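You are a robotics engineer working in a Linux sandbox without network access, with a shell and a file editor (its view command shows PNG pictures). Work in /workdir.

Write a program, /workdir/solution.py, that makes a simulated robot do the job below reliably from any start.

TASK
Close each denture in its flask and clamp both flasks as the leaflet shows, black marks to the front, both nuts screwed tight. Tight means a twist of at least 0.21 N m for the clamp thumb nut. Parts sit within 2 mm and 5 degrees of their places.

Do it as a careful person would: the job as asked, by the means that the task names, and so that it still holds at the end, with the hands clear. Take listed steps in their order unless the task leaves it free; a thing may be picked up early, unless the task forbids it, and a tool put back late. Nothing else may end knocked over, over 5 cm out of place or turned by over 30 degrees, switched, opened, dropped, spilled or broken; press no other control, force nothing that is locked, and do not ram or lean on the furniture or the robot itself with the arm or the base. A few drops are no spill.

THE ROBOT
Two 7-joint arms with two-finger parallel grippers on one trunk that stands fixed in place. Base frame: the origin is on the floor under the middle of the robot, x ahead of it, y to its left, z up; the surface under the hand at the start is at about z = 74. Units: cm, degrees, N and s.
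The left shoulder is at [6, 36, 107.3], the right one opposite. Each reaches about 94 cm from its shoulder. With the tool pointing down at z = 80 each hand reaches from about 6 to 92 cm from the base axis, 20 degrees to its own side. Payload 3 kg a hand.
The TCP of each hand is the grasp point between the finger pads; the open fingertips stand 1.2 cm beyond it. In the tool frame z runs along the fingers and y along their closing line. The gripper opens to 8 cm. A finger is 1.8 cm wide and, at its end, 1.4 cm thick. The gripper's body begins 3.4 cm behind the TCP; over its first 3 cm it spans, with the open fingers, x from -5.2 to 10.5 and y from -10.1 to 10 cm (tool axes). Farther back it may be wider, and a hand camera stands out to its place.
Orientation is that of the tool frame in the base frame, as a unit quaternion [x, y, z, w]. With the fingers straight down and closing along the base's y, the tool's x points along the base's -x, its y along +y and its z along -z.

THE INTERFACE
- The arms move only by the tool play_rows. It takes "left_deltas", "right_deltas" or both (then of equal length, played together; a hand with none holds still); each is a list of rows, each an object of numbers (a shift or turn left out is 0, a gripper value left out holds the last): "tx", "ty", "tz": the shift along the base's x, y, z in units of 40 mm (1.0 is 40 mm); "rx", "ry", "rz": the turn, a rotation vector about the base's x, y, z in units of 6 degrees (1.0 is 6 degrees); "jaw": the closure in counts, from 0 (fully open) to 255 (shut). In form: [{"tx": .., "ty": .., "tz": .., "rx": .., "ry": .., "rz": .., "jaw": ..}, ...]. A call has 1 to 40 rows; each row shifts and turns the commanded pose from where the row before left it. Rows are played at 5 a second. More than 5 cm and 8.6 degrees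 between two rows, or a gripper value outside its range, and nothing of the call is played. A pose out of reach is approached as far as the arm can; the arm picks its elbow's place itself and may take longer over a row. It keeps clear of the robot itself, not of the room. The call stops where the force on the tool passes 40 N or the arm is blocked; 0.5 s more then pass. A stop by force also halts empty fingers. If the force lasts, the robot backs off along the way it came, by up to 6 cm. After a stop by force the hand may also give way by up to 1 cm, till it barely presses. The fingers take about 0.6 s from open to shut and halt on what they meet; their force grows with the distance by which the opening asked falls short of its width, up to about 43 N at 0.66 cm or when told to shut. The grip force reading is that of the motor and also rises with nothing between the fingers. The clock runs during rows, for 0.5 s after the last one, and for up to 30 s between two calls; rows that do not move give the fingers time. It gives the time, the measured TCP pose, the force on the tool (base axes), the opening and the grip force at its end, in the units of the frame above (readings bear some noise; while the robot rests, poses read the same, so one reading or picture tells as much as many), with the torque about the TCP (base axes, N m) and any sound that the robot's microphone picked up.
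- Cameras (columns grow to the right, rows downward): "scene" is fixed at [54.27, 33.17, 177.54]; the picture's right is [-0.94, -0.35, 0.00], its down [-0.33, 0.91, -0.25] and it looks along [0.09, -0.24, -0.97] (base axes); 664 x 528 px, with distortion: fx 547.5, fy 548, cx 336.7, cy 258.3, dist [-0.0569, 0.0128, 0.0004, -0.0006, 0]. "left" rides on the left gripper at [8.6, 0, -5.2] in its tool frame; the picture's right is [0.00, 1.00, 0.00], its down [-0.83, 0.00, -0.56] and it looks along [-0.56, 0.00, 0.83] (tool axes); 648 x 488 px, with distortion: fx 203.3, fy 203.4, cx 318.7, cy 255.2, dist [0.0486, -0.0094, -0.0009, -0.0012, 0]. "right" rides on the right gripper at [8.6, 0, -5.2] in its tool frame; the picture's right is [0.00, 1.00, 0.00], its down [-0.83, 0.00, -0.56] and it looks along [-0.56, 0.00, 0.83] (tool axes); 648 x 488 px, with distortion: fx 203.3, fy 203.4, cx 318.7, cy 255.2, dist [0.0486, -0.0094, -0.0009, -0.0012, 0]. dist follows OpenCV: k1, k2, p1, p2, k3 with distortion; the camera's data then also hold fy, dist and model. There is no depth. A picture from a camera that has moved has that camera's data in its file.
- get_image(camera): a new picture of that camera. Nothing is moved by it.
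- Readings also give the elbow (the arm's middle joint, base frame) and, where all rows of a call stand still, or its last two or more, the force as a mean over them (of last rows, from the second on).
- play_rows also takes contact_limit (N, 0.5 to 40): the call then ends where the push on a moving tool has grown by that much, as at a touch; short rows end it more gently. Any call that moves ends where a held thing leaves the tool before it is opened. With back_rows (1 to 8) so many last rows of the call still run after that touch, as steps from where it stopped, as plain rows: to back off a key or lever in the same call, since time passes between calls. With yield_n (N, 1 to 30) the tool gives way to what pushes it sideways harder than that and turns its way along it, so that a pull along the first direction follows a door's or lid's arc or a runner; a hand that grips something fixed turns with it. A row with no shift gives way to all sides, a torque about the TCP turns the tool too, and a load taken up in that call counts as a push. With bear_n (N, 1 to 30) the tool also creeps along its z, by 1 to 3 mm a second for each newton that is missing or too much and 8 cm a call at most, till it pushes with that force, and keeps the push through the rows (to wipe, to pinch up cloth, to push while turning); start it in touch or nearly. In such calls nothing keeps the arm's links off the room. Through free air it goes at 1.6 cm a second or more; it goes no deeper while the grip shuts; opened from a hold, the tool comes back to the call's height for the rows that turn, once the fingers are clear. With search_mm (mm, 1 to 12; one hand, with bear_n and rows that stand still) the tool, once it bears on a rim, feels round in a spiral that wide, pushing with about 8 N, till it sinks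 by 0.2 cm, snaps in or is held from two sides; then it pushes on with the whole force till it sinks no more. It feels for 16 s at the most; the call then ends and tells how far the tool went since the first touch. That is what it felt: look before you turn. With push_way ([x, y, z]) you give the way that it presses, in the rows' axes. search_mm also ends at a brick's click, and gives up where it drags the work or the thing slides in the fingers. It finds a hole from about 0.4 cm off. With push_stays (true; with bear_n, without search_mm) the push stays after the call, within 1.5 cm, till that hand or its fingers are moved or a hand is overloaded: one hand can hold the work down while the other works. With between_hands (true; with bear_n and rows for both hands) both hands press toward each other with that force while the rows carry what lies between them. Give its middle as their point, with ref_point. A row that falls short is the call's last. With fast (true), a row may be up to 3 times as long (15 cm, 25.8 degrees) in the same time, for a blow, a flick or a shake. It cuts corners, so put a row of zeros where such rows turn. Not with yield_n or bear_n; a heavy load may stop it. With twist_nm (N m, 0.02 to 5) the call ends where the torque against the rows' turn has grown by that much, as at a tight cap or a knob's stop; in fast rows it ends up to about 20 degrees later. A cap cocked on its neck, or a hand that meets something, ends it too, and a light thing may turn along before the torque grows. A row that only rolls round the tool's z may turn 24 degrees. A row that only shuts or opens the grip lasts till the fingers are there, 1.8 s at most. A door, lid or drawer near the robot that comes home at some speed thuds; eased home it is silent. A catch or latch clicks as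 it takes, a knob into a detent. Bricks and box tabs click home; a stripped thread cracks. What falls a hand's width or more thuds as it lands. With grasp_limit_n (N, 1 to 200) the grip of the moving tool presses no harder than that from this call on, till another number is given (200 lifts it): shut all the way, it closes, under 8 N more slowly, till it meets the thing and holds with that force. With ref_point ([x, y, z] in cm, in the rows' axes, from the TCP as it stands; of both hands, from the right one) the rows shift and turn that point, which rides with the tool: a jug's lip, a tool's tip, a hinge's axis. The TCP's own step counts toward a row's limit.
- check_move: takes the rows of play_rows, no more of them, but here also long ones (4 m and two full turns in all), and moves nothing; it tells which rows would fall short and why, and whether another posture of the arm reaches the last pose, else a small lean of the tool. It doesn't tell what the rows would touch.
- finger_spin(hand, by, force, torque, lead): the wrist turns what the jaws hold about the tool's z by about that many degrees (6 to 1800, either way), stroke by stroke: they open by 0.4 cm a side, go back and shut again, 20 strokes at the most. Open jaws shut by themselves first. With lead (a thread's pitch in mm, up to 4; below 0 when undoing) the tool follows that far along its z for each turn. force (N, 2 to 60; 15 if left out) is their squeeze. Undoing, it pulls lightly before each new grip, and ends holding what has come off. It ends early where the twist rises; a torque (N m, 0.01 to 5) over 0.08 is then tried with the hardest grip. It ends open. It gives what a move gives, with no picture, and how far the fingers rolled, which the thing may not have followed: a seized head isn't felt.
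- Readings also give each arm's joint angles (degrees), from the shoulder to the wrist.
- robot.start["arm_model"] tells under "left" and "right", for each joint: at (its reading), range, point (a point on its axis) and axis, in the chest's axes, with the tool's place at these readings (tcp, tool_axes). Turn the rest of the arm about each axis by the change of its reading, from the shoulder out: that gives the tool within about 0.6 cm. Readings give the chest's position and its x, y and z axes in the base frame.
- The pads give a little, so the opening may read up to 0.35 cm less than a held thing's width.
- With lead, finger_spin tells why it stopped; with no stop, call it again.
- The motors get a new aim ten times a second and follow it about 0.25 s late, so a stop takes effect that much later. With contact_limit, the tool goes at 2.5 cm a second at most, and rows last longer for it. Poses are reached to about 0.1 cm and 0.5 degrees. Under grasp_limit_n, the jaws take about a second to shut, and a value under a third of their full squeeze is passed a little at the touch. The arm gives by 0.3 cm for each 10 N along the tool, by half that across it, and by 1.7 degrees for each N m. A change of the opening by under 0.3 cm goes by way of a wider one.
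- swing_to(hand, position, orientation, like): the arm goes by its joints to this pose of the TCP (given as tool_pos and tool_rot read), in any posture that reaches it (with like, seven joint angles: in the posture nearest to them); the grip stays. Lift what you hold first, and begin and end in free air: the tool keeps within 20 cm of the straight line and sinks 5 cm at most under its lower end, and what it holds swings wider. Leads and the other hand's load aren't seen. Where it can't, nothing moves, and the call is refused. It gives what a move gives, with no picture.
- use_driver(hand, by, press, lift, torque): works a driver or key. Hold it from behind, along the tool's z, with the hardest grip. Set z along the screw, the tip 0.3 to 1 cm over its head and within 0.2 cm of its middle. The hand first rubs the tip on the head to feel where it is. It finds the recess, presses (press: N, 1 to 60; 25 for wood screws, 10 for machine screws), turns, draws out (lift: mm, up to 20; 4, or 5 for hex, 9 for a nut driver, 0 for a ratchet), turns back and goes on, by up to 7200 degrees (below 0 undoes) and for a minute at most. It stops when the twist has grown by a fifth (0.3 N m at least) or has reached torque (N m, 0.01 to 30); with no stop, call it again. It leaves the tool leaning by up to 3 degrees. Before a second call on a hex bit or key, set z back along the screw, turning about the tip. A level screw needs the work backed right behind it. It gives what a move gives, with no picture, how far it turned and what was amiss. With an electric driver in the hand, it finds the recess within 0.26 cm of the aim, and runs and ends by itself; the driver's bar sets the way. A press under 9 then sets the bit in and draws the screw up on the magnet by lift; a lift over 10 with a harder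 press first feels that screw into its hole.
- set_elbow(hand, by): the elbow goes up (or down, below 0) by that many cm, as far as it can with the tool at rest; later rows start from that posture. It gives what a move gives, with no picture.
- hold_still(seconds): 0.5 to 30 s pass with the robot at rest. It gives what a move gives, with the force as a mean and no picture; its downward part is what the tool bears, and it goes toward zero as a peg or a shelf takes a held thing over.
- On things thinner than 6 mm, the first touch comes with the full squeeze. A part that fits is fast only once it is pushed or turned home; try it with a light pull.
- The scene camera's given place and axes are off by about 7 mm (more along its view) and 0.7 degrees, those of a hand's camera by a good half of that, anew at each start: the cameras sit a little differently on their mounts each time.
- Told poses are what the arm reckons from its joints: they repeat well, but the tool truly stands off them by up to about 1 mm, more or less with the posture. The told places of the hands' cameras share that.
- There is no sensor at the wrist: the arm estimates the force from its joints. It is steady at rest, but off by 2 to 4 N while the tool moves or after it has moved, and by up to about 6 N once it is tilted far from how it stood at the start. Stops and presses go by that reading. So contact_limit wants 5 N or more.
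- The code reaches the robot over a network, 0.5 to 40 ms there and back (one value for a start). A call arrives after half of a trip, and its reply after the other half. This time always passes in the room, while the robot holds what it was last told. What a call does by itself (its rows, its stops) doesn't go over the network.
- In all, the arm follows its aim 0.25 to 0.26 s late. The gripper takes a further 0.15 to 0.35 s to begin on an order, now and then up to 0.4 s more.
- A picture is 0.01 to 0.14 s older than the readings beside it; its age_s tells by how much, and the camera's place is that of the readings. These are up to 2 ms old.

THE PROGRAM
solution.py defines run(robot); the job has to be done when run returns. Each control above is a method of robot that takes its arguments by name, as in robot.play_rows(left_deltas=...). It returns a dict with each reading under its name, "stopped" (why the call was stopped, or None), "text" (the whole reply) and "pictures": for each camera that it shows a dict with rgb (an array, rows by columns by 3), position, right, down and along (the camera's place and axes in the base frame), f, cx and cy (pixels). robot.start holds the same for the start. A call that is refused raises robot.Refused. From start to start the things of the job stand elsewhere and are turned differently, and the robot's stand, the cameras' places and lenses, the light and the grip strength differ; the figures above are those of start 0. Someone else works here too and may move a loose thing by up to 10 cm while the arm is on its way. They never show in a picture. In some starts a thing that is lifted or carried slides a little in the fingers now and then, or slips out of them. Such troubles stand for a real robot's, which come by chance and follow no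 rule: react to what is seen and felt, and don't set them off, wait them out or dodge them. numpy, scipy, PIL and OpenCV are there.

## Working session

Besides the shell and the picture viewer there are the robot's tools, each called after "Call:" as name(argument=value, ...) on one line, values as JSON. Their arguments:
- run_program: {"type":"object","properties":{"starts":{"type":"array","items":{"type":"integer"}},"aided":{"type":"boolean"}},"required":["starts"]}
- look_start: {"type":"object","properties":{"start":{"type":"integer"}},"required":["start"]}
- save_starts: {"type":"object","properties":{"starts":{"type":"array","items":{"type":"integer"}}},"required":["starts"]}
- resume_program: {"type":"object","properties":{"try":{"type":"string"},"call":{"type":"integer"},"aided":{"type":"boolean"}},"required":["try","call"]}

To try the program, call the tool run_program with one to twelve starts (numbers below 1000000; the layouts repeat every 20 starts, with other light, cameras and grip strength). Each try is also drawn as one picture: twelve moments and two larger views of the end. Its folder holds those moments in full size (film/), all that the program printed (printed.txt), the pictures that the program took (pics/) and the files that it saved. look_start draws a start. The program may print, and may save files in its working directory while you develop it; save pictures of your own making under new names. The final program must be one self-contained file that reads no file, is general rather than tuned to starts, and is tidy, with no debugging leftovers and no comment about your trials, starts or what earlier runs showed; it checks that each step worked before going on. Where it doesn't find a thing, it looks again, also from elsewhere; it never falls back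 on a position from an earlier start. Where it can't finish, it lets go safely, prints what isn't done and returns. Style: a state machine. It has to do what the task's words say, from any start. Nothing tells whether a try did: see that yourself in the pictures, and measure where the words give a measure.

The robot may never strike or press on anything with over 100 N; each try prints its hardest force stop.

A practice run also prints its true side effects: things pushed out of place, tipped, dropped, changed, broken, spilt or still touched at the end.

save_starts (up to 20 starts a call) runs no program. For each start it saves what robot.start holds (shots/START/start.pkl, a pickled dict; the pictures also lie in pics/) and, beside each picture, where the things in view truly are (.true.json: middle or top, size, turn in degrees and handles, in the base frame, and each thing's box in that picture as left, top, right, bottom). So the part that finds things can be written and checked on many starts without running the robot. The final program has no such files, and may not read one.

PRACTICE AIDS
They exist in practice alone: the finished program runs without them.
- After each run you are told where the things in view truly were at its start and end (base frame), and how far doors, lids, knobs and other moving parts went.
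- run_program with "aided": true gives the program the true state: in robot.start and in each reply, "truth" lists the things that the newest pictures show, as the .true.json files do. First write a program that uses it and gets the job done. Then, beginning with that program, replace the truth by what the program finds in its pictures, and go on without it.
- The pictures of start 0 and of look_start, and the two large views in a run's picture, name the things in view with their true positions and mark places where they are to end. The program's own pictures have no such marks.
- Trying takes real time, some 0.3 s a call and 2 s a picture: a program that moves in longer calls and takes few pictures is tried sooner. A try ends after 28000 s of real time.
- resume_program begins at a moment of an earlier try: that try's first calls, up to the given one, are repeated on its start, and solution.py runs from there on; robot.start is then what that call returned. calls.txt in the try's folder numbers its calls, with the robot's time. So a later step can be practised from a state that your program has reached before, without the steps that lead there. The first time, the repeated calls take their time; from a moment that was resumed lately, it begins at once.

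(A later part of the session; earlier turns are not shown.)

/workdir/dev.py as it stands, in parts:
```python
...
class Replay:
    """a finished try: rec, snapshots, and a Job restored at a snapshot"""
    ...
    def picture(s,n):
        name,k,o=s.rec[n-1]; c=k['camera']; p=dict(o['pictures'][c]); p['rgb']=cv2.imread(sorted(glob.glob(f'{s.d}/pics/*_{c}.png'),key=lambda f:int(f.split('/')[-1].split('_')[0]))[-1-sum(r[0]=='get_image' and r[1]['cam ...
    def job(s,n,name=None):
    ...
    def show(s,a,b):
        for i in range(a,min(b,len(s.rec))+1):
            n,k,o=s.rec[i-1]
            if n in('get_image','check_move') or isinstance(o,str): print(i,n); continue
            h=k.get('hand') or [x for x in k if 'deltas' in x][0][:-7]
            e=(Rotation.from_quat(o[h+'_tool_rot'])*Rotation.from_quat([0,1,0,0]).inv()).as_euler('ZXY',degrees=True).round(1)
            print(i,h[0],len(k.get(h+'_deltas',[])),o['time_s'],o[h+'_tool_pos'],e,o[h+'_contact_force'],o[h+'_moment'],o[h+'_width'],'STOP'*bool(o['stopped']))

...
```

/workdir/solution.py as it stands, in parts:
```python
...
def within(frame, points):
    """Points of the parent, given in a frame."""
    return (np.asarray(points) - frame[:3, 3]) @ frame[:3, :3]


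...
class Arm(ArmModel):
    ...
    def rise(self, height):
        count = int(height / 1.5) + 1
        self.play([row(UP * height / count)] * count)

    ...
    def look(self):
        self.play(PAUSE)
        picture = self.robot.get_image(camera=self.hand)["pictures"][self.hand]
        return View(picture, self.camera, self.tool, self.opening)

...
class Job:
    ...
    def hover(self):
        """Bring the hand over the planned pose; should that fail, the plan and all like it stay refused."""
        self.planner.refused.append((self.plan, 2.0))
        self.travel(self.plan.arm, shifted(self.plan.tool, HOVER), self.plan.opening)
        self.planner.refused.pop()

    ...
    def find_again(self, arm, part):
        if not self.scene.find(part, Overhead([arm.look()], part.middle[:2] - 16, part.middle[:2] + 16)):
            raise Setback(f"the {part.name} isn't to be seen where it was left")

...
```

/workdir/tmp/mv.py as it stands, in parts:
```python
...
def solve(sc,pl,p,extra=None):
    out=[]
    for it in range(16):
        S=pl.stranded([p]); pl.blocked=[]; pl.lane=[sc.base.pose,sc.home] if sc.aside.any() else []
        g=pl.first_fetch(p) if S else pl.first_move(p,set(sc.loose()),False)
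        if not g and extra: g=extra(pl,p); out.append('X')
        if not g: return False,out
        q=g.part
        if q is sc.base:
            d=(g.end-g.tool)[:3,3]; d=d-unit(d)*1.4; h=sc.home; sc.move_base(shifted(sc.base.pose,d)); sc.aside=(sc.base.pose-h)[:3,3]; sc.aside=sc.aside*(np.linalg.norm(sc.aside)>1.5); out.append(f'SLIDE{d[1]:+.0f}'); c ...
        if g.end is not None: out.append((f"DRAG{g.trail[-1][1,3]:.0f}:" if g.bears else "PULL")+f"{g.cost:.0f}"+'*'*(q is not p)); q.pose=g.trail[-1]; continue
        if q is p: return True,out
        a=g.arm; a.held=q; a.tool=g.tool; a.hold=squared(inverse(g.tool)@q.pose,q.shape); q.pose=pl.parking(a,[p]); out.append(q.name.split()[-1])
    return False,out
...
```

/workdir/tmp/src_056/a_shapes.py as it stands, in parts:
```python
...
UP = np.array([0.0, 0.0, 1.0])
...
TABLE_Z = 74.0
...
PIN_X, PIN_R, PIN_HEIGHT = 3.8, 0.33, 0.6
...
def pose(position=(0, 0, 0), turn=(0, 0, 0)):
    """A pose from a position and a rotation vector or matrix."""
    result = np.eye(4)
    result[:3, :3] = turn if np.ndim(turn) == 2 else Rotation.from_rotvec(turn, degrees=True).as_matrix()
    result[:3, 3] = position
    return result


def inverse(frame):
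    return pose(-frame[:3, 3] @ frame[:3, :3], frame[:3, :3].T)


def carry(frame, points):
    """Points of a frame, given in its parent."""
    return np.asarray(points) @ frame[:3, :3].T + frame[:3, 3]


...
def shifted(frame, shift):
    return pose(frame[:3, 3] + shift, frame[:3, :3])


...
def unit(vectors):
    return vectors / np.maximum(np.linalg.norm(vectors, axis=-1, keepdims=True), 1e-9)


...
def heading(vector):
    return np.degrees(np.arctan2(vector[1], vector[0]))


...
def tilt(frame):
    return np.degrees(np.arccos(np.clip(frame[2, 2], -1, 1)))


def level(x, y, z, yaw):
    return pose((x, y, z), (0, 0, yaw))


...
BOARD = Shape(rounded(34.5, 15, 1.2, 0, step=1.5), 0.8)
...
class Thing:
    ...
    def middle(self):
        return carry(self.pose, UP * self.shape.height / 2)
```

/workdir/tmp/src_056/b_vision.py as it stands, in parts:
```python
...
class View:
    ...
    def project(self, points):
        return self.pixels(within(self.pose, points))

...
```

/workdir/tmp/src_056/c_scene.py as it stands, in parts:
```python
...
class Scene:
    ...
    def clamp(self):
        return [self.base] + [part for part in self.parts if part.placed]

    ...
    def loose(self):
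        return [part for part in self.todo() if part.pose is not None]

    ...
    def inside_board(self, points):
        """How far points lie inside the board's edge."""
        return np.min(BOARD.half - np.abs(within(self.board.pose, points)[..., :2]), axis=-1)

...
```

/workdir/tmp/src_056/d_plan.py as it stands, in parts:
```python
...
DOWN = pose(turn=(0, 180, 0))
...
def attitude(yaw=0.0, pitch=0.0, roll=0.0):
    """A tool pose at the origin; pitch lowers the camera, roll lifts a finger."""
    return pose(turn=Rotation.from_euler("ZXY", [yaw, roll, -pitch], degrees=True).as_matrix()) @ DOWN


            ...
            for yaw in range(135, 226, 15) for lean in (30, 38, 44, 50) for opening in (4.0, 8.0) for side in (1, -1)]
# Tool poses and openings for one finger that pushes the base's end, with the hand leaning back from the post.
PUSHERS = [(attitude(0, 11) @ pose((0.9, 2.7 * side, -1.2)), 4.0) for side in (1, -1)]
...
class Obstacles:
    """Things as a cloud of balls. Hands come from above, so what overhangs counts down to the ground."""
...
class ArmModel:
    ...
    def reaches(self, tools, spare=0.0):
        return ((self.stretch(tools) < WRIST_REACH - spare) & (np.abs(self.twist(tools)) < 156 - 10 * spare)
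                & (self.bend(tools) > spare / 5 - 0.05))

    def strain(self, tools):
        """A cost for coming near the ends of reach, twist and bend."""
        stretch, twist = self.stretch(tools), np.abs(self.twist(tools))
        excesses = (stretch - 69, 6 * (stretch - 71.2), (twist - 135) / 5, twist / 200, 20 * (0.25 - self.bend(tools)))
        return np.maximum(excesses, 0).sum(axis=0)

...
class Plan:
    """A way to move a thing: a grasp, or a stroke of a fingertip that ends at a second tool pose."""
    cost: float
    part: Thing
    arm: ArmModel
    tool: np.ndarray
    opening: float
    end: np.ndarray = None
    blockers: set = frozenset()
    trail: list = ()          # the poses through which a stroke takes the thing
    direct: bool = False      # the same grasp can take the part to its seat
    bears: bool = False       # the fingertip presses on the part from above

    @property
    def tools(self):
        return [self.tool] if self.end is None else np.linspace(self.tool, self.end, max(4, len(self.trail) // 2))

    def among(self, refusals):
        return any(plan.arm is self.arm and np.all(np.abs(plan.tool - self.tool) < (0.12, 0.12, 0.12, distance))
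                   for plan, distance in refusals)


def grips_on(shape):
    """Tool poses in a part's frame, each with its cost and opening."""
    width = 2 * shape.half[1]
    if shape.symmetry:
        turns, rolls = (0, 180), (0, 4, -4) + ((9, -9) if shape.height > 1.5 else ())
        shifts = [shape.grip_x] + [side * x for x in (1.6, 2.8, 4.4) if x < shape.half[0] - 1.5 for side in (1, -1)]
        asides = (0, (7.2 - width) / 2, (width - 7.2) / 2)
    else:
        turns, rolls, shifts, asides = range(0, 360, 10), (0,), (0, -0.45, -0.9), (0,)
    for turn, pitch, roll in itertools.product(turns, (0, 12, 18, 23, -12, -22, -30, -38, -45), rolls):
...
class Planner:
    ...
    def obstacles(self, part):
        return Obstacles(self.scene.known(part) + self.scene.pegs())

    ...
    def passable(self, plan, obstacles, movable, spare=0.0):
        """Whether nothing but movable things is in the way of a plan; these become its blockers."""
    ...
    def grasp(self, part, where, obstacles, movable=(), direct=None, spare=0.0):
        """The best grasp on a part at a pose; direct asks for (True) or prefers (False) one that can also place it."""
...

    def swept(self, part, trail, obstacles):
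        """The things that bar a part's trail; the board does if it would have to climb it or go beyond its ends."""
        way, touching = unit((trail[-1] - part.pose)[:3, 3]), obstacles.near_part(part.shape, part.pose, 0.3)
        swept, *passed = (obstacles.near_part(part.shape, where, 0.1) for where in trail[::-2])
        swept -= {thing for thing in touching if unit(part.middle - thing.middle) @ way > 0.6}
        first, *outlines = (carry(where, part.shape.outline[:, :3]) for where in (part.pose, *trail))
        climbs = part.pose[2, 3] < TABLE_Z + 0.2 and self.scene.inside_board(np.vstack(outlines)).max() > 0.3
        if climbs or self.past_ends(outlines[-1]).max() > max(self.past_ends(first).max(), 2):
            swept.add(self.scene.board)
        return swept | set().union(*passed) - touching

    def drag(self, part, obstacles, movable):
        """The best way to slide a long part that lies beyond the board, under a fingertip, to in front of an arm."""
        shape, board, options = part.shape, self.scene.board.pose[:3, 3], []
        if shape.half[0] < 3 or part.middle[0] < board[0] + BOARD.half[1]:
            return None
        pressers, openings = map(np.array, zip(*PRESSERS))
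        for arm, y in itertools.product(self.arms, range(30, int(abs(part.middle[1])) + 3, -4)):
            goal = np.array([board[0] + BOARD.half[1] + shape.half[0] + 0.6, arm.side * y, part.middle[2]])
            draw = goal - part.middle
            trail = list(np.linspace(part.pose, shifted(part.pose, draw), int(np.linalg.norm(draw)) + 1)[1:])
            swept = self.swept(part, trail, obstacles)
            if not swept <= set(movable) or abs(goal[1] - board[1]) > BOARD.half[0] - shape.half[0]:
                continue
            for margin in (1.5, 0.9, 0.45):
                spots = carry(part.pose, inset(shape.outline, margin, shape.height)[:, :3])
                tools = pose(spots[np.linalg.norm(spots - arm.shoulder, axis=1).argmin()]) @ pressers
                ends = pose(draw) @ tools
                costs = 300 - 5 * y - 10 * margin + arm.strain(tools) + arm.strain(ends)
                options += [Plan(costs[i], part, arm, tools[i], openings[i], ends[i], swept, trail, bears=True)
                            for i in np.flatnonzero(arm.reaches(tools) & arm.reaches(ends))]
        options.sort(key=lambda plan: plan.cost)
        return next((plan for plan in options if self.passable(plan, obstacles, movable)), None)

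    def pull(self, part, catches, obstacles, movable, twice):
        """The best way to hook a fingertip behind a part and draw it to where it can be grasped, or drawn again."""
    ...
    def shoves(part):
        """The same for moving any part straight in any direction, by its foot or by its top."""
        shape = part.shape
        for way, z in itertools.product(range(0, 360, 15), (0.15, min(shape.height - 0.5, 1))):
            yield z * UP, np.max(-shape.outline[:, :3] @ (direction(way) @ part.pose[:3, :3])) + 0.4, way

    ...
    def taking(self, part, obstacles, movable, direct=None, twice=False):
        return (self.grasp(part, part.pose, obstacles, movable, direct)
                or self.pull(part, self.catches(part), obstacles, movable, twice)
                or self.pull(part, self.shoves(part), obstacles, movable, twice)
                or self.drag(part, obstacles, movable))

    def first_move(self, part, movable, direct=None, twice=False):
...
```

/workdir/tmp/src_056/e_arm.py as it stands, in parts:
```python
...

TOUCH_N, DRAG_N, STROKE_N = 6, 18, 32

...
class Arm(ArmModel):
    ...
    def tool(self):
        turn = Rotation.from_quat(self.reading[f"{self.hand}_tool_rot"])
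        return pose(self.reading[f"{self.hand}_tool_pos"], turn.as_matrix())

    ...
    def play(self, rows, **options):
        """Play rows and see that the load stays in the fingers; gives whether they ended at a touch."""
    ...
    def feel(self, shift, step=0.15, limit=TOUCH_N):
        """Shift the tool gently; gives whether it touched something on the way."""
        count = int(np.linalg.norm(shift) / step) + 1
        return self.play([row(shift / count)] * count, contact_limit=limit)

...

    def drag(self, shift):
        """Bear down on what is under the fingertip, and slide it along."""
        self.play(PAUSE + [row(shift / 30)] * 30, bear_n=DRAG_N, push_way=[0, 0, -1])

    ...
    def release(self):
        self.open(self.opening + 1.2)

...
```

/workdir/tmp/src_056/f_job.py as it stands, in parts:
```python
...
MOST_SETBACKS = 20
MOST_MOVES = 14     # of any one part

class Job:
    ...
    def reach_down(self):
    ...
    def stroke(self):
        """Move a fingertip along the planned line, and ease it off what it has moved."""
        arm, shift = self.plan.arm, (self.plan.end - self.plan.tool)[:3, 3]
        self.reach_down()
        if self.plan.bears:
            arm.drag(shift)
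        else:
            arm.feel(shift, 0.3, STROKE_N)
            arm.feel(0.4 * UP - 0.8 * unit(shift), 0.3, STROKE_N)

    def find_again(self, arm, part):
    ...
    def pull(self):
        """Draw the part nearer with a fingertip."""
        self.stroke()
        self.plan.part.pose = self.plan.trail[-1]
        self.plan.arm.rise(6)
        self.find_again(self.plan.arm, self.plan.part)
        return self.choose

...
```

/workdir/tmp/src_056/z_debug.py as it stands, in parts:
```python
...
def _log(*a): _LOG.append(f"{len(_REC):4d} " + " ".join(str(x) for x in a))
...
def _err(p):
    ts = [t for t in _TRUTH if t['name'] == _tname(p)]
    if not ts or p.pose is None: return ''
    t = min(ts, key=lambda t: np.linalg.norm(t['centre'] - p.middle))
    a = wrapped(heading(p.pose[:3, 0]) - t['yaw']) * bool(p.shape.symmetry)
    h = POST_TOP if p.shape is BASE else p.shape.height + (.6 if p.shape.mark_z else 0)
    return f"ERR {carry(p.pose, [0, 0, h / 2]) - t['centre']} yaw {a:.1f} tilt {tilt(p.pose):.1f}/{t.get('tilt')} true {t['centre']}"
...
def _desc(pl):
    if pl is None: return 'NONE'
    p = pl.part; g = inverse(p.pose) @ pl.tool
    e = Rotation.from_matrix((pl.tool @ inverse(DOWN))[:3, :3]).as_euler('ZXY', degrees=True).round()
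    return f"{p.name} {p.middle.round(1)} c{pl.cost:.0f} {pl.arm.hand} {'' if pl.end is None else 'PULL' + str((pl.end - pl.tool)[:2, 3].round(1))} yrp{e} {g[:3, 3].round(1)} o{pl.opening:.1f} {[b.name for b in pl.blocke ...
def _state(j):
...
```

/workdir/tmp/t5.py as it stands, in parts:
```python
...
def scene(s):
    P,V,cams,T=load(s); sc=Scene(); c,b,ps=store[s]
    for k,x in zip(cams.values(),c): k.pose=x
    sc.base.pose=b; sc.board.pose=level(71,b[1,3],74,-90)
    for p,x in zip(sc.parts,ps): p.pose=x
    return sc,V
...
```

View /workdir/tmp/b.png

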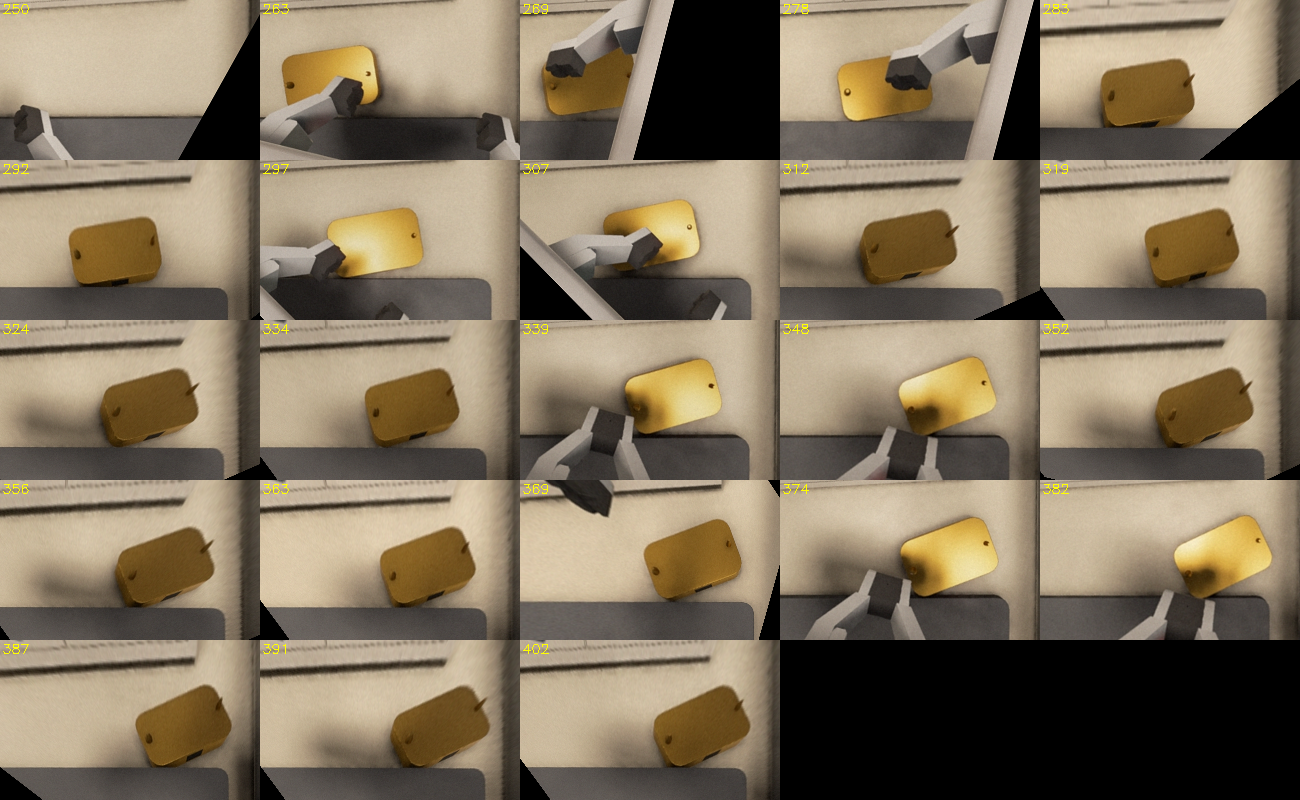

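```bash
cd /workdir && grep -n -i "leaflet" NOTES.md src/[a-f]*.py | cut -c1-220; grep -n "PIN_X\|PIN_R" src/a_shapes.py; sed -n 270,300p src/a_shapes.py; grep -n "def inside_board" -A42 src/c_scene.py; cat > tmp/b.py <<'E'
from tmp.mv import *
sc,pl=mk(28); p=sc.parts[int(sys.argv[1])]
ob=Obstacles(sc.clamp())
for y in (-10,-14,-18,-22,-26,-30):
    r=[]
    for a in (45,55,60,65,70,75,80,100,110,115,120,125,135):
        w=level(90,y,74,a); w=shifted(w,(86.1-carry(w,p.shape.outline[:,:3])[:,0].min(),0,0))
        g=pl.grasp(p,w,ob); r.append(f'{a}:{g.cost:3.0f}' if g else f'{a}:  -')
    print(p.name,y,*r,flush=True)
E
(timeout 200 ./py tmp/b.py 3 > tmp/o1 & timeout 200 ./py tmp/b.py 0 > tmp/o2; wait); cat tmp/o1 tmp/o2
```

```text
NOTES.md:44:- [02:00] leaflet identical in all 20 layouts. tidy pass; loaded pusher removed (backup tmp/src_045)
src/a_shapes.py:1:"""Close two dentures in their flasks and clamp the flasks, as the leaflet shows.
src/f_job.py:118:        """Plan for the leaflet's next part; while the base is still light, first fetch those that it shuts in."""
20:PIN_X, PIN_R, PIN_HEIGHT = 3.8, 0.33, 0.6
189:            pins = [(x, 0, self.height + PIN_HEIGHT - PIN_R, PIN_R) for x in (-PIN_X, PIN_X)]
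256:    holes = np.vstack([circle(PIN_R, shape.height, x) for x in (-PIN_X, PIN_X)])[::3]
287:            {"holes": np.vstack([circle(r, 0.97, side * x) for x, r in ((POST_X, 0.43), (PIN_X, 0.38))

FLASK = rounded(4.5, 2.9, 1.33, 0)
CAVITY = mirrored([(0, -2.1), (1.73, -1.08), (2.755, 1.674), (1.6, 2.11), (0, 2.11)])
ARCH = mirrored([(0, -1.97), (0.56, -1.89), (1.13, -1.61), (1.64, -0.99), (2.06, 0.02), (2.6, 1.62)])
PALATE = ARCH + [(1.5, 2.0), (-1.5, 2.0), ARCH[0]]
ARROW = [(0, -4.56), (0.87, -3.29), (-0.87, -3.29), (0, -4.56)]

BOARD = Shape(rounded(34.5, 15, 1.2, 0, step=1.5), 0.8)
PEG = Shape(circle(0.4, 0), 1.2, symmetry=0)
PEG_PLACES = ((-15, 11, BOARD.height), (-21, 11, BOARD.height))
BASE = BaseShape(rounded(7.95, 4.75, 1.2, 0), 1.6, {"arrow": chain(ARROW, 1.6)})
BOTTOM = Shape(FLASK, 2.0, {"inner": rounded(3.27, 2.53, 0.89, 2.0), "cavity": chain(CAVITY, 2.0)}, mark_z=1.2)
RING = Shape(FLASK, 2.2, {"inner": rounded(3.12, 2.46, 0.74, 2.15)}, mark_z=1.0, tip_z=0.6)
COVER = Shape(FLASK, 1.0, mark_z=0.45, tip_z=0.15)
DENTURE = DentureShape(chain(ARCH, 0.02, 0.25), 1.6, {"back": chain([(1.3, 2.0), (-1.3, 2.0)], 0.32, 0.25)},
                       symmetry=360, squeeze=20, grip_x=0.1, sinks=0.4, widest_z=0.3)
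BAR = Shape(rounded(7.6, 2.4, 1.26, 0), 1.0,
            {"holes": np.vstack([circle(r, 0.97, side * x) for x, r in ((POST_X, 0.43), (PIN_X, 0.38))
                                 for side in (-1, 1)])}, tip_z=0.15)
SPRING = Shape(circle(0.84, 0.1), 2.2, {"bore": circle(0.52, 2.1)}, symmetry=0, tip_z=0.7, squeeze=20, bevel=0.13)
NUT = Shape(circle(1.58, 0.1), 1.6, {"insert": circle(0.65, 1.6)}, symmetry=0, tip_z=0.2, squeeze=20, bevel=0.15,
            sinks=THREAD_START)
ON_POSTS = (BAR, SPRING, NUT)
CROSSWISE = [[0, 1, 0], [1, 0, 0], [0, 0, -1]]    # upside down, with length and width swapped
TOPPLED = [upside_down(BOTTOM), upside_down(RING, **RING.lines), upside_down(COVER),
           on_its_side(SPRING, (1.3, 0, 0.84), tip_z=0.15, grip_x=1.15), on_its_side(NUT, None, tip_z=0.8, grip_x=0),
           ToppledShape(NUT, pose(NUT.height * UP, CROSSWISE), (0, 0, 0.2), NUT.outline, NUT.height,
                        {"hole": circle(0.43, NUT.height)}, symmetry=0, tip_z=0.2),
           ToppledShape(DENTURE, pose((-1, 0, DENTURE.height), CROSSWISE), (-1, 0, 0),
                        chain([(y - 1, x) for x, y in PALATE[::-1]], 0, 0.25), DENTURE.height,
                        symmetry=360, tip_z=0.3, grip_x=0)]
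158:    def inside_board(self, points):
159-        """How far points lie inside the board's edge."""
160-        return np.min(BOARD.half - np.abs(within(self.board.pose, points)[..., :2]), axis=-1)
161-
162-    def ground(self, points, margin=0.0):
163-        return np.where(self.inside_board(points) > -margin, BOARD_Z, TABLE_Z)
164-
165-    def taken(self, part):
166-        """Whether a part's foot would be inside or under another thing."""
167-        foot = carry(part.pose, (0.9 if part.kind is DENTURE else 0.5) * UP)    # a denture sinks into its flask
168-        return any(np.all(within(thing.pose, foot) * [[1, 1, 1], [-1, -1, 1]] < (*thing.shape.half, thing.shape.height))
169-                   for thing in self.known(part) if not (thing.placed and thing.shape is DENTURE))
170-
171-    def floats(self, part):
172-        """Whether a part would be off the ground with nothing near enough to bear it."""
173-        points = np.vstack([carry(thing.pose, thing.shape.balls[:, :3]) for thing in self.known(part) + self.pegs()])
174-        gap = np.linalg.norm(points - part.middle, axis=1).min() - part.shape.half[0]
175-        return part.pose[2, 3] > BOARD_Z + 0.1 and gap > 2
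176-
177-    def burdens(self, part):
178-        """The loose parts that lie on a part."""
179-        found = set()
180-        for other in set(self.loose()) - {part}:
181-            points = within(part.pose, carry(other.pose, other.shape.balls[:, :3]))
182-            inside = np.all(np.abs(points[:, :2]) < part.shape.half - 0.35, axis=1)
183-            if np.any(points[inside, 2] > part.shape.height + 0.5):
184-                found.add(other)
185-        return found
186-
187-    def rests(self, shape, guess):
188-        """Guesses at how a part lies at about a pose: flat, on its pins, or leaning on the board's edge."""
189-        flat = level(*guess[:2, 3], self.ground(guess[:3, 3], 0.5), heading(guess[:3, 0]))
190-        if shape is not shape.upright and shape.upright.mark_z:
191-            return [(flat @ rocked, LEANING, 0) for rocked in on_pins(shape)]
192-        depth = self.inside_board(flat[:3, 3])
193-        depths = self.inside_board(carry(flat, shape.outline[:, :3]))
194-        ways = [(flat, FLAT, 0)]
195-        if depth < 0.5 and depths.max() > -0.2 and depths.min() < -1.5:
196-            inward = unit(np.array([self.inside_board(flat[:3, 3] + 0.01 * axis) - depth for axis in np.eye(3)]))
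197-            slope = (BOARD_Z - TABLE_Z) / -depths.min()
198-            lean = pose(turn=np.cross(inward, UP) * np.degrees(np.arcsin(slope)))
199-            ways.append((pose((*flat[:2, 3], BOARD_Z + slope * depth), (lean @ flat)[:3, :3]), LEANING, 0))
200-        return ways
brass flask cover -10 45:  - 55:  - 60:  - 65:  - 70:  - 75:  - 80:  - 100:  - 110:  - 115:  - 120:  - 125:  - 135:  -
brass flask cover -14 45:  - 55:  - 60:  - 65:  - 70:  - 75:  - 80:  - 100:  - 110:  - 115:  - 120:  - 125:  - 135:  -
brass flask cover -18 45:  - 55:  - 60:  - 65:  - 70:  - 75:  - 80:  - 100:  - 110:  - 115:  - 120:  - 125:  - 135:  -
brass flask cover -22 45:  - 55: 32 60:  - 65:  - 70:  - 75:  - 80:  - 100:  - 110:  - 115:  - 120:  - 125:  - 135: 35
brass flask cover -26 45:  - 55: 23 60: 26 65:  - 70:  - 75:  - 80:  - 100:  - 110:  - 115:  - 120:  - 125:  - 135: 16
brass flask cover -30 45:  - 55: 22 60: 25 65:  - 70:  - 75:  - 80:  - 100:  - 110:  - 115:  - 120:  - 125:  - 135: 14
brass flask bottom -10 45:  - 55:  - 60:  - 65:  - 70:  - 75:  - 80:  - 100:  - 110:  - 115:  - 120:  - 125:  - 135:  -
brass flask bottom -14 45:  - 55: 48 60: 26 65: 32 70:  - 75:  - 80:  - 100:  - 110:  - 115:  - 120:  - 125:  - 135:  -
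brass flask bottom -18 45: 22 55: 22 60: 23 65: 27 70:  - 75:  - 80:  - 100:  - 110:  - 115:  - 120:  - 125:  - 135:  -
brass flask bottom -22 45: 15 55: 18 60: 20 65: 24 70:  - 75:  - 80:  - 100:  - 110:  - 115:  - 120:  - 125:  - 135: 22
brass flask bottom -26 45: 14 55: 16 60: 18 65: 22 70:  - 75:  - 80:  - 100:  - 110:  - 115:  - 120:  - 125: 24 135: 16
brass flask bottom -30 45: 26 55: 15 60: 17 65: 22 70:  - 75:  - 80:  - 100:  - 110:  - 115:  - 120: 21 125: 19 135: 12
```

View /workdir/runs/056_start108/pics/283_right.png

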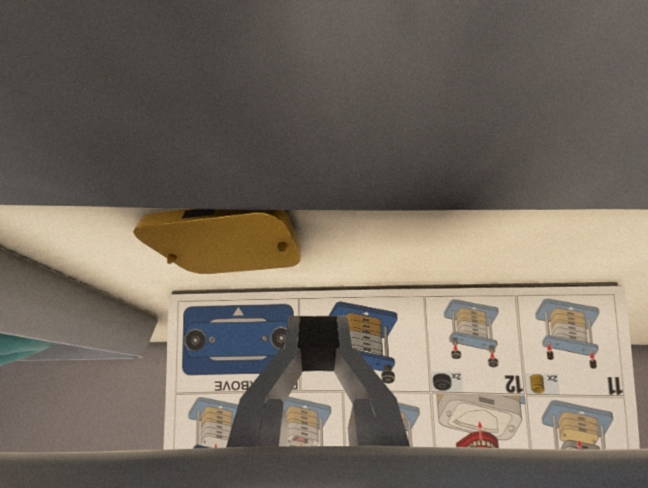

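```bash
cd /workdir && sed -n 1,16p src/a_shapes.py && grep -n "squeeze" src/a_shapes.py | head -3; cat > tmp/a.py <<'E'
from tmp.ed import ed
ed('d','''# Tool poses and openings for one finger that pushes''','''# Tool poses about the foot of a pin far ahead that the fingertips' lowest corners pinch.
PINCHERS = np.array([level(0, 0, 0.03, yaw) @ pose((0.15, 0, 0)) @ attitude(0, -lean) @ pose((0.9, 0, -1.2))
                     for yaw in range(135, 226, 15) for lean in (26, 30, 34, 38)])
# Tool poses and openings for one finger that pushes''',
'''    bears: bool = False       # the fingertip presses on the part from above
''','''    means: str = "push"       # how a stroke takes the thing along: "push", "drag" or "hoist"
''',
'''    def swept(self, part, trail, obstacles):
''','''    def swept(self, part, trail, obstacles, lifted=False):
''',
'''        climbs = part.pose[2, 3] < TABLE_Z + 0.2 and self.scene.inside_board(np.vstack(outlines)).max() > 0.3
''','''        climbs = part.on_table and not lifted and self.scene.inside_board(np.vstack(outlines)).max() > 0.3
''',
'''    def drag(self, part, obstacles, movable):
''','''    def hoist(self, part, obstacles, movable):
        """The best way to pinch a pin of a part that lies beyond the board, and lift it onto the board by that."""
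        beyond, options = part.middle[0] - self.scene.board.pose[0, 3] - BOARD.half[1], []
        for inside, aside in itertools.product((1.5, 3.5), range(-12, 13, 3)) if beyond > 0 else ():
            draw = np.array([-beyond - inside, aside, BOARD.height])
            trail = straight_trail(part.pose, draw)
            swept = self.swept(part, trail, obstacles, lifted=True)
            for arm, x in itertools.product(self.arms, (-PIN_X, PIN_X)) if swept <= set(movable) else ():
                tools = pose(carry(part.pose, (x, 0, part.shape.height))) @ PINCHERS
                ends = pose(draw) @ tools
                costs = 50 + np.linalg.norm(draw) + 100 * len(swept) + arm.strain(tools) + arm.strain(ends)
                options += [Plan(costs[i], part, arm, tools[i], 2.2, ends[i], swept, trail, means="hoist")
                            for i in np.flatnonzero(arm.reaches(tools, 0.2) & arm.reaches(ends))]
        outcomes = {}
        for plan in sorted(options, key=lambda option: option.cost):
            if outcomes.get(id(plan.trail), True) and self.passable(plan, obstacles, movable):
                outcomes[id(plan.trail)] = self.grasp(part, plan.trail[-1], obstacles, movable, spare=0.5)
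                if outcomes[id(plan.trail)]:
                    return plan
        return None

    def drag(self, part, obstacles, movable):
''',
'''            trail = list(np.linspace(part.pose, shifted(part.pose, draw), int(np.linalg.norm(draw)) + 1)[1:])
''','''            trail = straight_trail(part.pose, draw)
''',
'bears=True','means="drag"',
'''def grips_on(shape):
''','''def straight_trail(start, shift):
    return list(np.linspace(start, shifted(start, shift), int(np.linalg.norm(shift)) + 2)[1:])


def grips_on(shape):
''',
'''        return (self.grasp(part, part.pose, obstacles, movable, direct)
                or self.pull(part, self.catches(part), obstacles, movable, twice)
                or self.pull(part, self.shoves(part), obstacles, movable, twice)
                or self.drag(part, obstacles, movable))
''','''        """A grasp on a part, or else a stroke that brings it nearer; the board's edge hinders pulls on the table."""
        plan, hoistable = self.grasp(part, part.pose, obstacles, movable, direct), part.shape.mark_z and part.on_table
        if hoistable:
            plan = plan or self.hoist(part, obstacles, movable) or self.drag(part, obstacles, movable)
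        for catches in (self.catches, self.shoves):
            plan = plan or self.pull(part, catches(part), obstacles, movable, twice)
        return plan if plan or hoistable else self.drag(part, obstacles, movable)
''')
ed('e','''    def drag(self, shift):
''','''    def push(self, shift):
        """Move the fingertip along, and ease it off what it has moved."""
        self.feel(shift, 0.3, STROKE_N)
        self.feel(0.4 * UP - 0.8 * unit(shift), 0.3, STROKE_N)

    def hoist(self, shift):
        """Pinch the pin between the fingertips, carry its part up and along, set it down and let go."""
        self.play([{"jaw": 255}], grasp_limit_n=PINCH_N)
        self.feel((shift[2] + 0.7) * UP, 0.3, STROKE_N)
        self.feel(shift * [1, 1, 0], 0.3, 2 * TOUCH_N)
        self.feel(-0.7 * UP)
        self.release()

    def drag(self, shift):
''','TOUCH_N, DRAG_N, STROKE_N = 6, 18, 32','TOUCH_N, DRAG_N, STROKE_N, PINCH_N = 6, 18, 32, 40')
ed('f','''        """Move a fingertip along the planned line, and ease it off what it has moved."""
        arm, shift = self.plan.arm, (self.plan.end - self.plan.tool)[:3, 3]
        self.reach_down()
        if self.plan.bears:
            arm.drag(shift)
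        else:
            arm.feel(shift, 0.3, STROKE_N)
            arm.feel(0.4 * UP - 0.8 * unit(shift), 0.3, STROKE_N)
''','''        """Take the thing along the planned line with the fingertips."""
        plan, arm = self.plan, self.plan.arm
        self.reach_down()
        {"push": arm.push, "drag": arm.drag, "hoist": arm.hoist}[plan.means]((plan.end - plan.tool)[:3, 3])
''','"""Draw the part nearer with a fingertip."""','"""Bring the part nearer with the fingertips, and see where it has got to."""','MOST_MOVES = 14 ','MOST_MOVES = 20 ')
ed('z',"'PULL' + str(","pl.means.upper() + str(")
E
./py tmp/a.py; grep -n "class Thing" -A32 src/a_shapes.py; sed -i 's/if g.bears else "PULL"/if g.means=="drag" else g.means.upper()/' tmp/mv.py
```

```text
"""Close two dentures in their flasks and clamp the flasks, as the leaflet shows.

Lengths are in cm, angles in degrees and poses are 4 x 4 matrices in the base frame.  A part's own
frame lies in the middle of its foot, with x along it, z up and its front (the black mark) toward -y.
"""
import contextlib
import itertools
from collections import Counter
from dataclasses import dataclass, field

import cv2
import numpy as np
from scipy.spatial.transform import Rotation

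UP = np.array([0.0, 0.0, 1.0])
SIDE = {"left": 1, "right": -1}
173:    squeeze: float = 200.0    # N
241:        super().__init__(*args, squeeze=upright.squeeze, **options)
285:                       symmetry=360, squeeze=20, grip_x=0.1, sinks=0.4, widest_z=0.3)
304:class Thing:
305-    """Something on the table, with its pose as last seen."""
306-    name: str
307-    shape: Shape
308-    colour: str = ""
309-    pose: np.ndarray = None
310-    placed: bool = False
311-    front: float = 0.0        # evidence that the mark is on its -y side
312-
313-    @property
314-    def kind(self):
315-        return self.shape.upright
316-
317-    @property
318-    def toppled(self):
319-        return self.shape is not self.kind
320-
321-    @property
322-    def middle(self):
323-        return carry(self.pose, UP * self.shape.height / 2)
```

```bash
cd /workdir && cat >> src/a_shapes.py <<'E'

    @property
    def on_table(self):
        """Whether it lies flat beside the board."""
        return self.pose[2, 3] < TABLE_Z + 0.2
E
cat > tmp/b.py <<'E'
from tmp.mv import *
for x,y,a in eval(sys.argv[1]):
    sc,pl=mk(28); p=sc.parts[3]; p.pose=level(x,y,74,a)
    for q,w in zip(sc.parts[-2:],((71.1,-17.1),(62.8,5.3))): q.pose=level(*w,74.8,0)
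    sc.parts[7].pose=level(66.1,-26.5,74.8,60)
    t0=time.time(); g=pl.taking(p,pl.obstacles(p),set(sc.loose())-{p})
    if g: print('  ',g.means,g.tool[:3,3],g.end[:3,3],Rotation.from_matrix((g.tool@inverse(DOWN))[:3,:3]).as_euler('ZXY',degrees=True).round(),round(time.time()-t0,1))
    print(x,y,a,solve(sc,pl,p),p.middle.round(1),round(heading(p.pose[:3,0])),round(time.time()-t0),flush=True)
E
(timeout 200 ./py tmp/b.py '(90.4,-20.6,101),(90.5,-29.4,92),(90.1,-31.3,115),(91,-18,90)' & timeout 200 ./py tmp/b.py '(89,-27.2,92),(89.2,-26.5,90),(93,-29,90),(93,28,90),(89,17,90)'; wait)
```

```text
   hoist [ 89.07 -30.96  76.53] [ 84.57 -30.96  77.33] [150.   0.  34.] 0.1
89 -27.2 92 (True, ['HOIST56']) [ 84.5 -27.2  75.3] 92 0
   hoist [ 90.97 -24.24  76.53] [ 85.07 -24.24  77.33] [150.   0.  38.] 0.1
90.4 -20.6 101 (True, ['HOIST59']) [ 84.5 -20.6  75.3] 101 0
   hoist [ 89.14 -30.26  76.53] [ 84.44 -30.26  77.33] [150.   0.  34.] 0.1
89.2 -26.5 90 (True, ['HOIST56']) [ 84.5 -26.5  75.3] 90 1
   hoist [ 90.57 -33.16  76.53] [ 84.57 -33.16  77.33] [150.   0.  34.] 0.1
90.5 -29.4 92 (True, ['HOIST58']) [ 84.5 -29.4  75.3] 92 0
   hoist [ 92.93 -32.78  76.53] [ 84.43 -32.78  77.33] [165.   0.  34.] 0.1
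93 -29 90 (True, ['HOIST66']) [ 84.5 -29.   75.3] 90 0
   hoist [ 88.52 -27.87  76.52] [ 82.92 -27.87  77.32] [150.   0.  30.] 0.1
90.1 -31.3 115 (True, ['HOIST57']) [ 84.5 -31.3  75.3] 115 1
   hoist [92.93 31.8  76.53] [84.43 31.8  77.33] [180.   0.  34.] 0.0
93 28 90 (True, ['HOIST66']) [84.5 28.  75.3] 90 0
   hoist [88.94 20.76 76.53] [84.44 29.76 77.33] [-150.    0.   34.] 0.0
89 17 90 (True, ['HOIST62']) [84.5 26.  75.3] 90 0
   hoist [ 90.93 -21.78  76.53] [ 84.43 -21.78  77.33] [165.   0.  34.] 0.2
91 -18 90 (True, ['HOIST60']) [ 84.5 -18.   75.3] 90 1
```

```bash
cd /workdir && ./fresh 74.0 -1.5 && cat >> solution.py <<'E'
_ONLY = True
_sc0 = scenario
def scenario(job):
    _sc0(job); p = job.scene.parts[3]
    for back in ((6, -6), (5, 0), None):
        state = job.choose
        for i in range(14):
            last, state = state, state()
            if last == job.pull and job.plan.means == 'hoist' or state == job.slide_base: break
        _log('AFTER', _err(p))
        if not back or p.on_table: continue
        pl = job.plan; a = pl.arm; before = pl.trail[-1]
        x = np.sign(within(before, pl.end[:3, 3])[0]) * PIN_X
        pl.tool = shifted(pl.end, carry(p.pose, (x, 0, 1)) - carry(before, (x, 0, 1)))
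        job.hover(); job.reach_down()
        a.play([{"jaw": 255}], grasp_limit_n=PINCH_N); a.feel(.7 * UP, .3, 32); a.look(); a.feel(np.array([*back, 0.]), .3, 12); a.feel(-1.5 * UP); a.release(); a.rise(5)
        p.pose = shifted(p.pose, (*back, -.8)); job.find_again(a, p); _log('BACK', _err(p)); job.planner.refused.clear()
E
```

```text
(no output)
```

Call:
resume_program(try="056_start108", call=243, aided=true)

```text
start 108: the program ran to its end; ended at 660 s after 71 calls; force stops 0; side effects: none; picture: runs/057_start108/film.png
truly, at the start (base frame, cm): brass flask bottom middle [60.1, 14.2, 76.1], turned 2.0 degrees; pink denture middle [73.5, 26.0, 75.6], turned -90.0 degrees; brass flask ring middle [63.5, 27.0, 76.2], turned -90.0 degrees; brass flask cover middle [87.3, 3.0, 75.4], turned -89.0 degrees; silver flask bottom middle [57.5, -18.0, 76.1], turned -118.0 degrees; red denture middle [73.5, -29.0, 75.6], turned -90.0 degrees; silver flask ring middle [57.0, -33.1, 76.2], turned -163.0 degrees; silver flask cover middle [73.5, -18.0, 75.6], turned -90.0 degrees; blue press bar middle [57.8, -2.1, 75.3], turned 118.0 degrees; yellow clamp spring middle [77.2, 19.2, 75.9], turned 50.0 degrees; yellow clamp spring middle [76.8, 13.9, 75.9], turned 142.0 degrees; clamp thumb nut middle [83.2, -7.7, 75.6], turned -96.0 degrees; clamp thumb nut middle [82.8, -25.1, 75.6], turned -86.0 degrees; flask clamp base middle [74.0, -1.5, 83.0], turned -90.0 degrees; grey parts board middle [71.0, -1.5, 75.0], turned -90.0 degrees; teal t-shirt middle [68.6, -55.0, 78.5], its own corners (two of the hem, then the upper outer ends) [[73.0, -41.4, 74.6], [70.5, -55.0, 74.5], [60.9, -46.4, 74.7], [76.5, -48.0, 74.5]], the middle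 of its top edge [67.7, -68.9, 75.3], 13% lying open
truly, at the end (base frame, cm): brass flask bottom middle [60.1, 14.2, 76.1], turned 2.0 degrees; pink denture middle [73.5, 26.0, 75.6], turned -90.0 degrees; brass flask ring middle [63.5, 27.0, 76.2], turned -90.0 degrees; brass flask cover middle [89.3, -24.5, 74.8], turned -89.0 degrees; silver flask bottom middle [57.5, -18.0, 76.1], turned -118.0 degrees; red denture middle [73.5, -29.0, 75.6], turned -90.0 degrees; silver flask ring middle [57.0, -33.1, 76.2], turned -163.0 degrees; silver flask cover middle [66.1, -26.5, 75.6], turned -120.0 degrees; blue press bar middle [57.8, -2.1, 75.3], turned 118.0 degrees; yellow clamp spring middle [77.2, 19.2, 75.9], turned 50.0 degrees; yellow clamp spring middle [82.1, 26.2, 75.9], turned 143.0 degrees; clamp thumb nut middle [63.0, 5.2, 75.6], turned -63.0 degrees; clamp thumb nut middle [71.1, -17.1, 75.6], turned -78.0 degrees; flask clamp leaflet middle [106.4, -11.1, 87.3], turned -86.0 degrees; folded teal t-shirt middle [75.1, 50.3, 76.9], turned -89.0 degrees; folded teal t-shirt middle [75.7, 50.7, 74.9], turned -91.0 degrees
CRASH the right arm stopped in row 9 (right hand): the held thing left the tool; the commanded pose is now the measured one
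```

```bash
cd /workdir; ./lg 057_start108 200 | head -60; cat > tmp/b.py <<'E'
from dev import *
R=Replay('057_start108')
for i,(n,k,o) in enumerate(R.rec):
    if k.get('grasp_limit_n')==40: R.show(i,i+6); print()
E
./py tmp/b.py
```

```text
 0 survey cpu1
 46 CHOOSE brass cover [ 89.3 -23.7 74.5] c56 right HOIST[-4.9 0. ] yrp[150. 0. 38.] [-3.9 -0.1 2.5] o2.2 [] f6.2 
 50 pull cpu50
 61 AFTER ERR [-0.07 0.04 -0.01] yaw 179.9 tilt 0.0/0
 62 CHOOSE brass cover [ 89.9 -24.1 74.5] c57 right HOIST[-5.5 0. ] yrp[150. 0. 34.] [-3.8 0.1 2.5] o2.2 [] f0.0 
 66 pull cpu51
 71 SETBACK the right arm stopped in row 9 (right hand): the held thing left the tool; the commanded pose is now the measured one
 71 Traceback (most recent call last):
 File "solution.py", line 2160, in run
 if 'scenario' in globals(): scenario(job)
 File "solution.py", line 2182, in scenario
 last, state = state, state()
 File "solution.py", line 2119, in f
 o = g(s, *a, **k)
 File "solution.py", line 1903, in pull
 self.stroke()
 ~~~~~~~~~~~^^
 File "solution.py", line 1895, in stroke
 {"push": arm.push, "drag": arm.drag, "hoist": arm.hoist}[plan.means]((plan.end - plan.tool)[:3, 3])
 ~~~~~~~~~~~~~~~~~~~~~~~~~~~~~~~~~~~~~~~~~~~~~~~~~~~~~~~~~~~~~~~~~~~~^^^^^^^^^^^^^^^^^^^^^^^^^^^^^^^
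 File "solution.py", line 1624, in hoist
 self.feel(shift * [1, 1, 0], 0.3, 2 * TOUCH_N)
 ~~~~~~~~~^^^^^^^^^^^^^^^^^^^^^^^^^^^^^^^^^^^^^
 File "solution.py", line 1606, in feel
 return self.play([row(shift / count)] * count, contact_limit=limit)
 File "solution.py", line 1572, in play
 raise Setback(f"the {self.hand} arm {stopped}")
<run_path>.Setback: the right arm stopped in row 9 (right hand): the held thing left the tool; the commanded pose is now the measured one

 71 end cpu51
53 r 16 633.5 [88.48, -19.94, 76.61] [151.9   0.2  38.1] [-1.0, 2.0, -0.6] [-0.07, -0.23, 0.18] 2.17 
54 r 1 634.6 [88.48, -19.96, 76.59] [151.9   0.2  38.1] [-0.2, 1.9, -2.0] [-0.12, -0.21, 0.11] 0.0 
55 r 5 636.1 [88.46, -19.96, 78.04] [151.9   0.2  38.1] [0.4, 2.2, -3.4] [-0.22, -0.23, -0.08] 0.0 
56 r 16 639.9 [83.69, -19.92, 78.03] [151.9   0.2  38.1] [2.7, 2.7, -1.3] [-0.19, 0.2, -0.14] 0.0 
57 r 5 641.4 [83.67, -19.92, 77.34] [151.9   0.2  38.1] [1.9, 3.4, -0.2] [-0.24, 0.02, 0.03] 0.0 
58 r 1 642.8 [83.68, -19.92, 77.35] [151.9   0.2  38.1] [1.4, 2.6, -0.6] [-0.16, -0.02, 0.12] 1.2 
59 r 5 644.3 [83.64, -19.9, 83.4] [151.9   0.2  38.1] [-0.3, 0.9, -1.5] [-0.15, -0.3, 0.1] 1.2 

68 r 15 655.1 [90.08, -27.77, 76.52] [150.9  -0.   34.4] [0.5, 2.3, -0.7] [-0.24, -0.2, 0.14] 2.2 
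69 r 1 656.3 [90.08, -27.78, 76.51] [150.9  -0.   34.4] [-0.3, 3.0, 0.5] [-0.3, -0.19, 0.19] 0.4 
70 r 5 657.8 [90.08, -27.8, 78.11] [150.8   0.   34.5] [0.3, 2.7, -3.1] [-0.37, -0.15, -0.01] 0.4 
71 r 19 660.0 [88.01, -27.66, 78.2] [150.8  -0.2  34.5] [-1.7, 1.5, -1.9] [-0.25, -0.28, 0.04] 0.0 STOP
```

```bash
cd /workdir && cat > tmp/b.py <<'E'
from dev import *
R=Replay('057_start108')
R.show(50,53); R.show(66,68)
for n in (50,66):
    j=R.job(n,'pull'); p=j.plan.part
    t=[x for x in R.rec[n-1][2]['truth'] if x['name']=='brass flask cover'][0]
    true=level(*t['centre'][:2],74,t['yaw'])
    k=n+(4 if n==50 else 3)
    o=R.rec[k-1][2]; T=pose(o['right_tool_pos'],Rotation.from_quat(o['right_tool_rot']).as_matrix())
    print(t,j.plan.tool[:3,3],p.pose[:3,3],heading(p.pose[:3,0]),tilt(p.pose)); print(' corner',carry(T,(-.9,0,1.2)),'pins',carry(true,[(x,0,1) for x in(-3.8,3.8)]).ravel(),'in tool',within(T,carry(true,[(x,0,1.3) for x in(-3.8,3.8)])).ravel())
ims=[]
for n in (50,66):
    j=R.job(n,'look right'); p=j.plan.part; v=j.view
    for x in (-3.8,3.8):
        c=v.project(carry(p.pose,[(x,0,1.3)]))[0]; k=10
        ims.append(cv2.warpAffine(v.picture['rgb'][:,:,::-1].copy(),np.array([[-k,0,150+k*c[0]],[0,-k,150+k*c[1]]]),(300,300),flags=cv2.INTER_CUBIC))
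row2=[]
for f,c in (('283',(172,260)),('283',(283,246)),('391',None),('356',None)):
    im=cv2.imread(f'runs/056_start108/pics/{f}_right.png')
    if c is None: row2.append(cv2.resize(im[170:330,130:290][::-1,::-1],(300,300),interpolation=cv2.INTER_CUBIC)); continue
    row2.append(cv2.warpAffine(im,np.array([[-k,0,150+k*c[0]],[0,-k,150+k*c[1]]],float),(300,300),flags=cv2.INTER_CUBIC))
cv2.imwrite('tmp/a.png',np.vstack([np.hstack(ims),np.hstack(row2)]))
E
./py tmp/b.py
```

```text
50 get_image
51 r 1 629.1 [88.49, -19.88, 81.08] [151.9   0.2  38.2] [-0.3, 1.5, -2.0] [-0.08, -0.28, 0.08] 2.17 
52 r 1 629.8 [88.48, -19.91, 81.06] [151.9   0.2  38.1] [0.2, 1.9, -1.0] [-0.07, -0.13, 0.11] 2.17 
53 r 16 633.5 [88.48, -19.94, 76.61] [151.9   0.2  38.1] [-1.0, 2.0, -0.6] [-0.07, -0.23, 0.18] 2.17 
66 get_image
67 r 1 651.6 [90.13, -27.77, 81.02] [150.9  -0.   34.4] [-0.1, 2.4, -1.1] [-0.16, -0.19, 0.09] 2.2 
68 r 15 655.1 [90.08, -27.77, 76.52] [150.9  -0.   34.4] [0.5, 2.3, -0.7] [-0.24, -0.2, 0.14] 2.2 
{'name': 'brass flask cover', 'centre': [89.4, -23.7, 74.8], 'size': [9.0, 5.8, 1.6], 'yaw': -80.0, 'tilt': 0, 'foot_top_z': [74.0, 75.6]} [ 88.45 -19.92  76.53] [ 89.36 -23.73  74.  ] -78.54406115287168 0.01121869537471961
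 corner [ 88.51 -19.98  75.09] pins [ 88.74 -19.96  75.    90.06 -27.44  75.  ] in tool [-0.62 -0.13  1.16  3.06  5.85  4.07]
{'name': 'brass flask cover', 'centre': [90.0, -24.1, 74.8], 'size': [9.0, 5.8, 1.6], 'yaw': -86.0, 'tilt': 0, 'foot_top_z': [74.0, 75.6]} [ 90.12 -27.78  76.53] [ 89.86 -24.03  74.  ] 94.84917799306679 0.006018156990523586
 corner [ 90.02 -27.75  75.01] pins [ 89.73 -20.31  75.    90.27 -27.89  75.  ] in tool [-3.93 -6.36 -1.22 -0.51  0.01  1.12]
```

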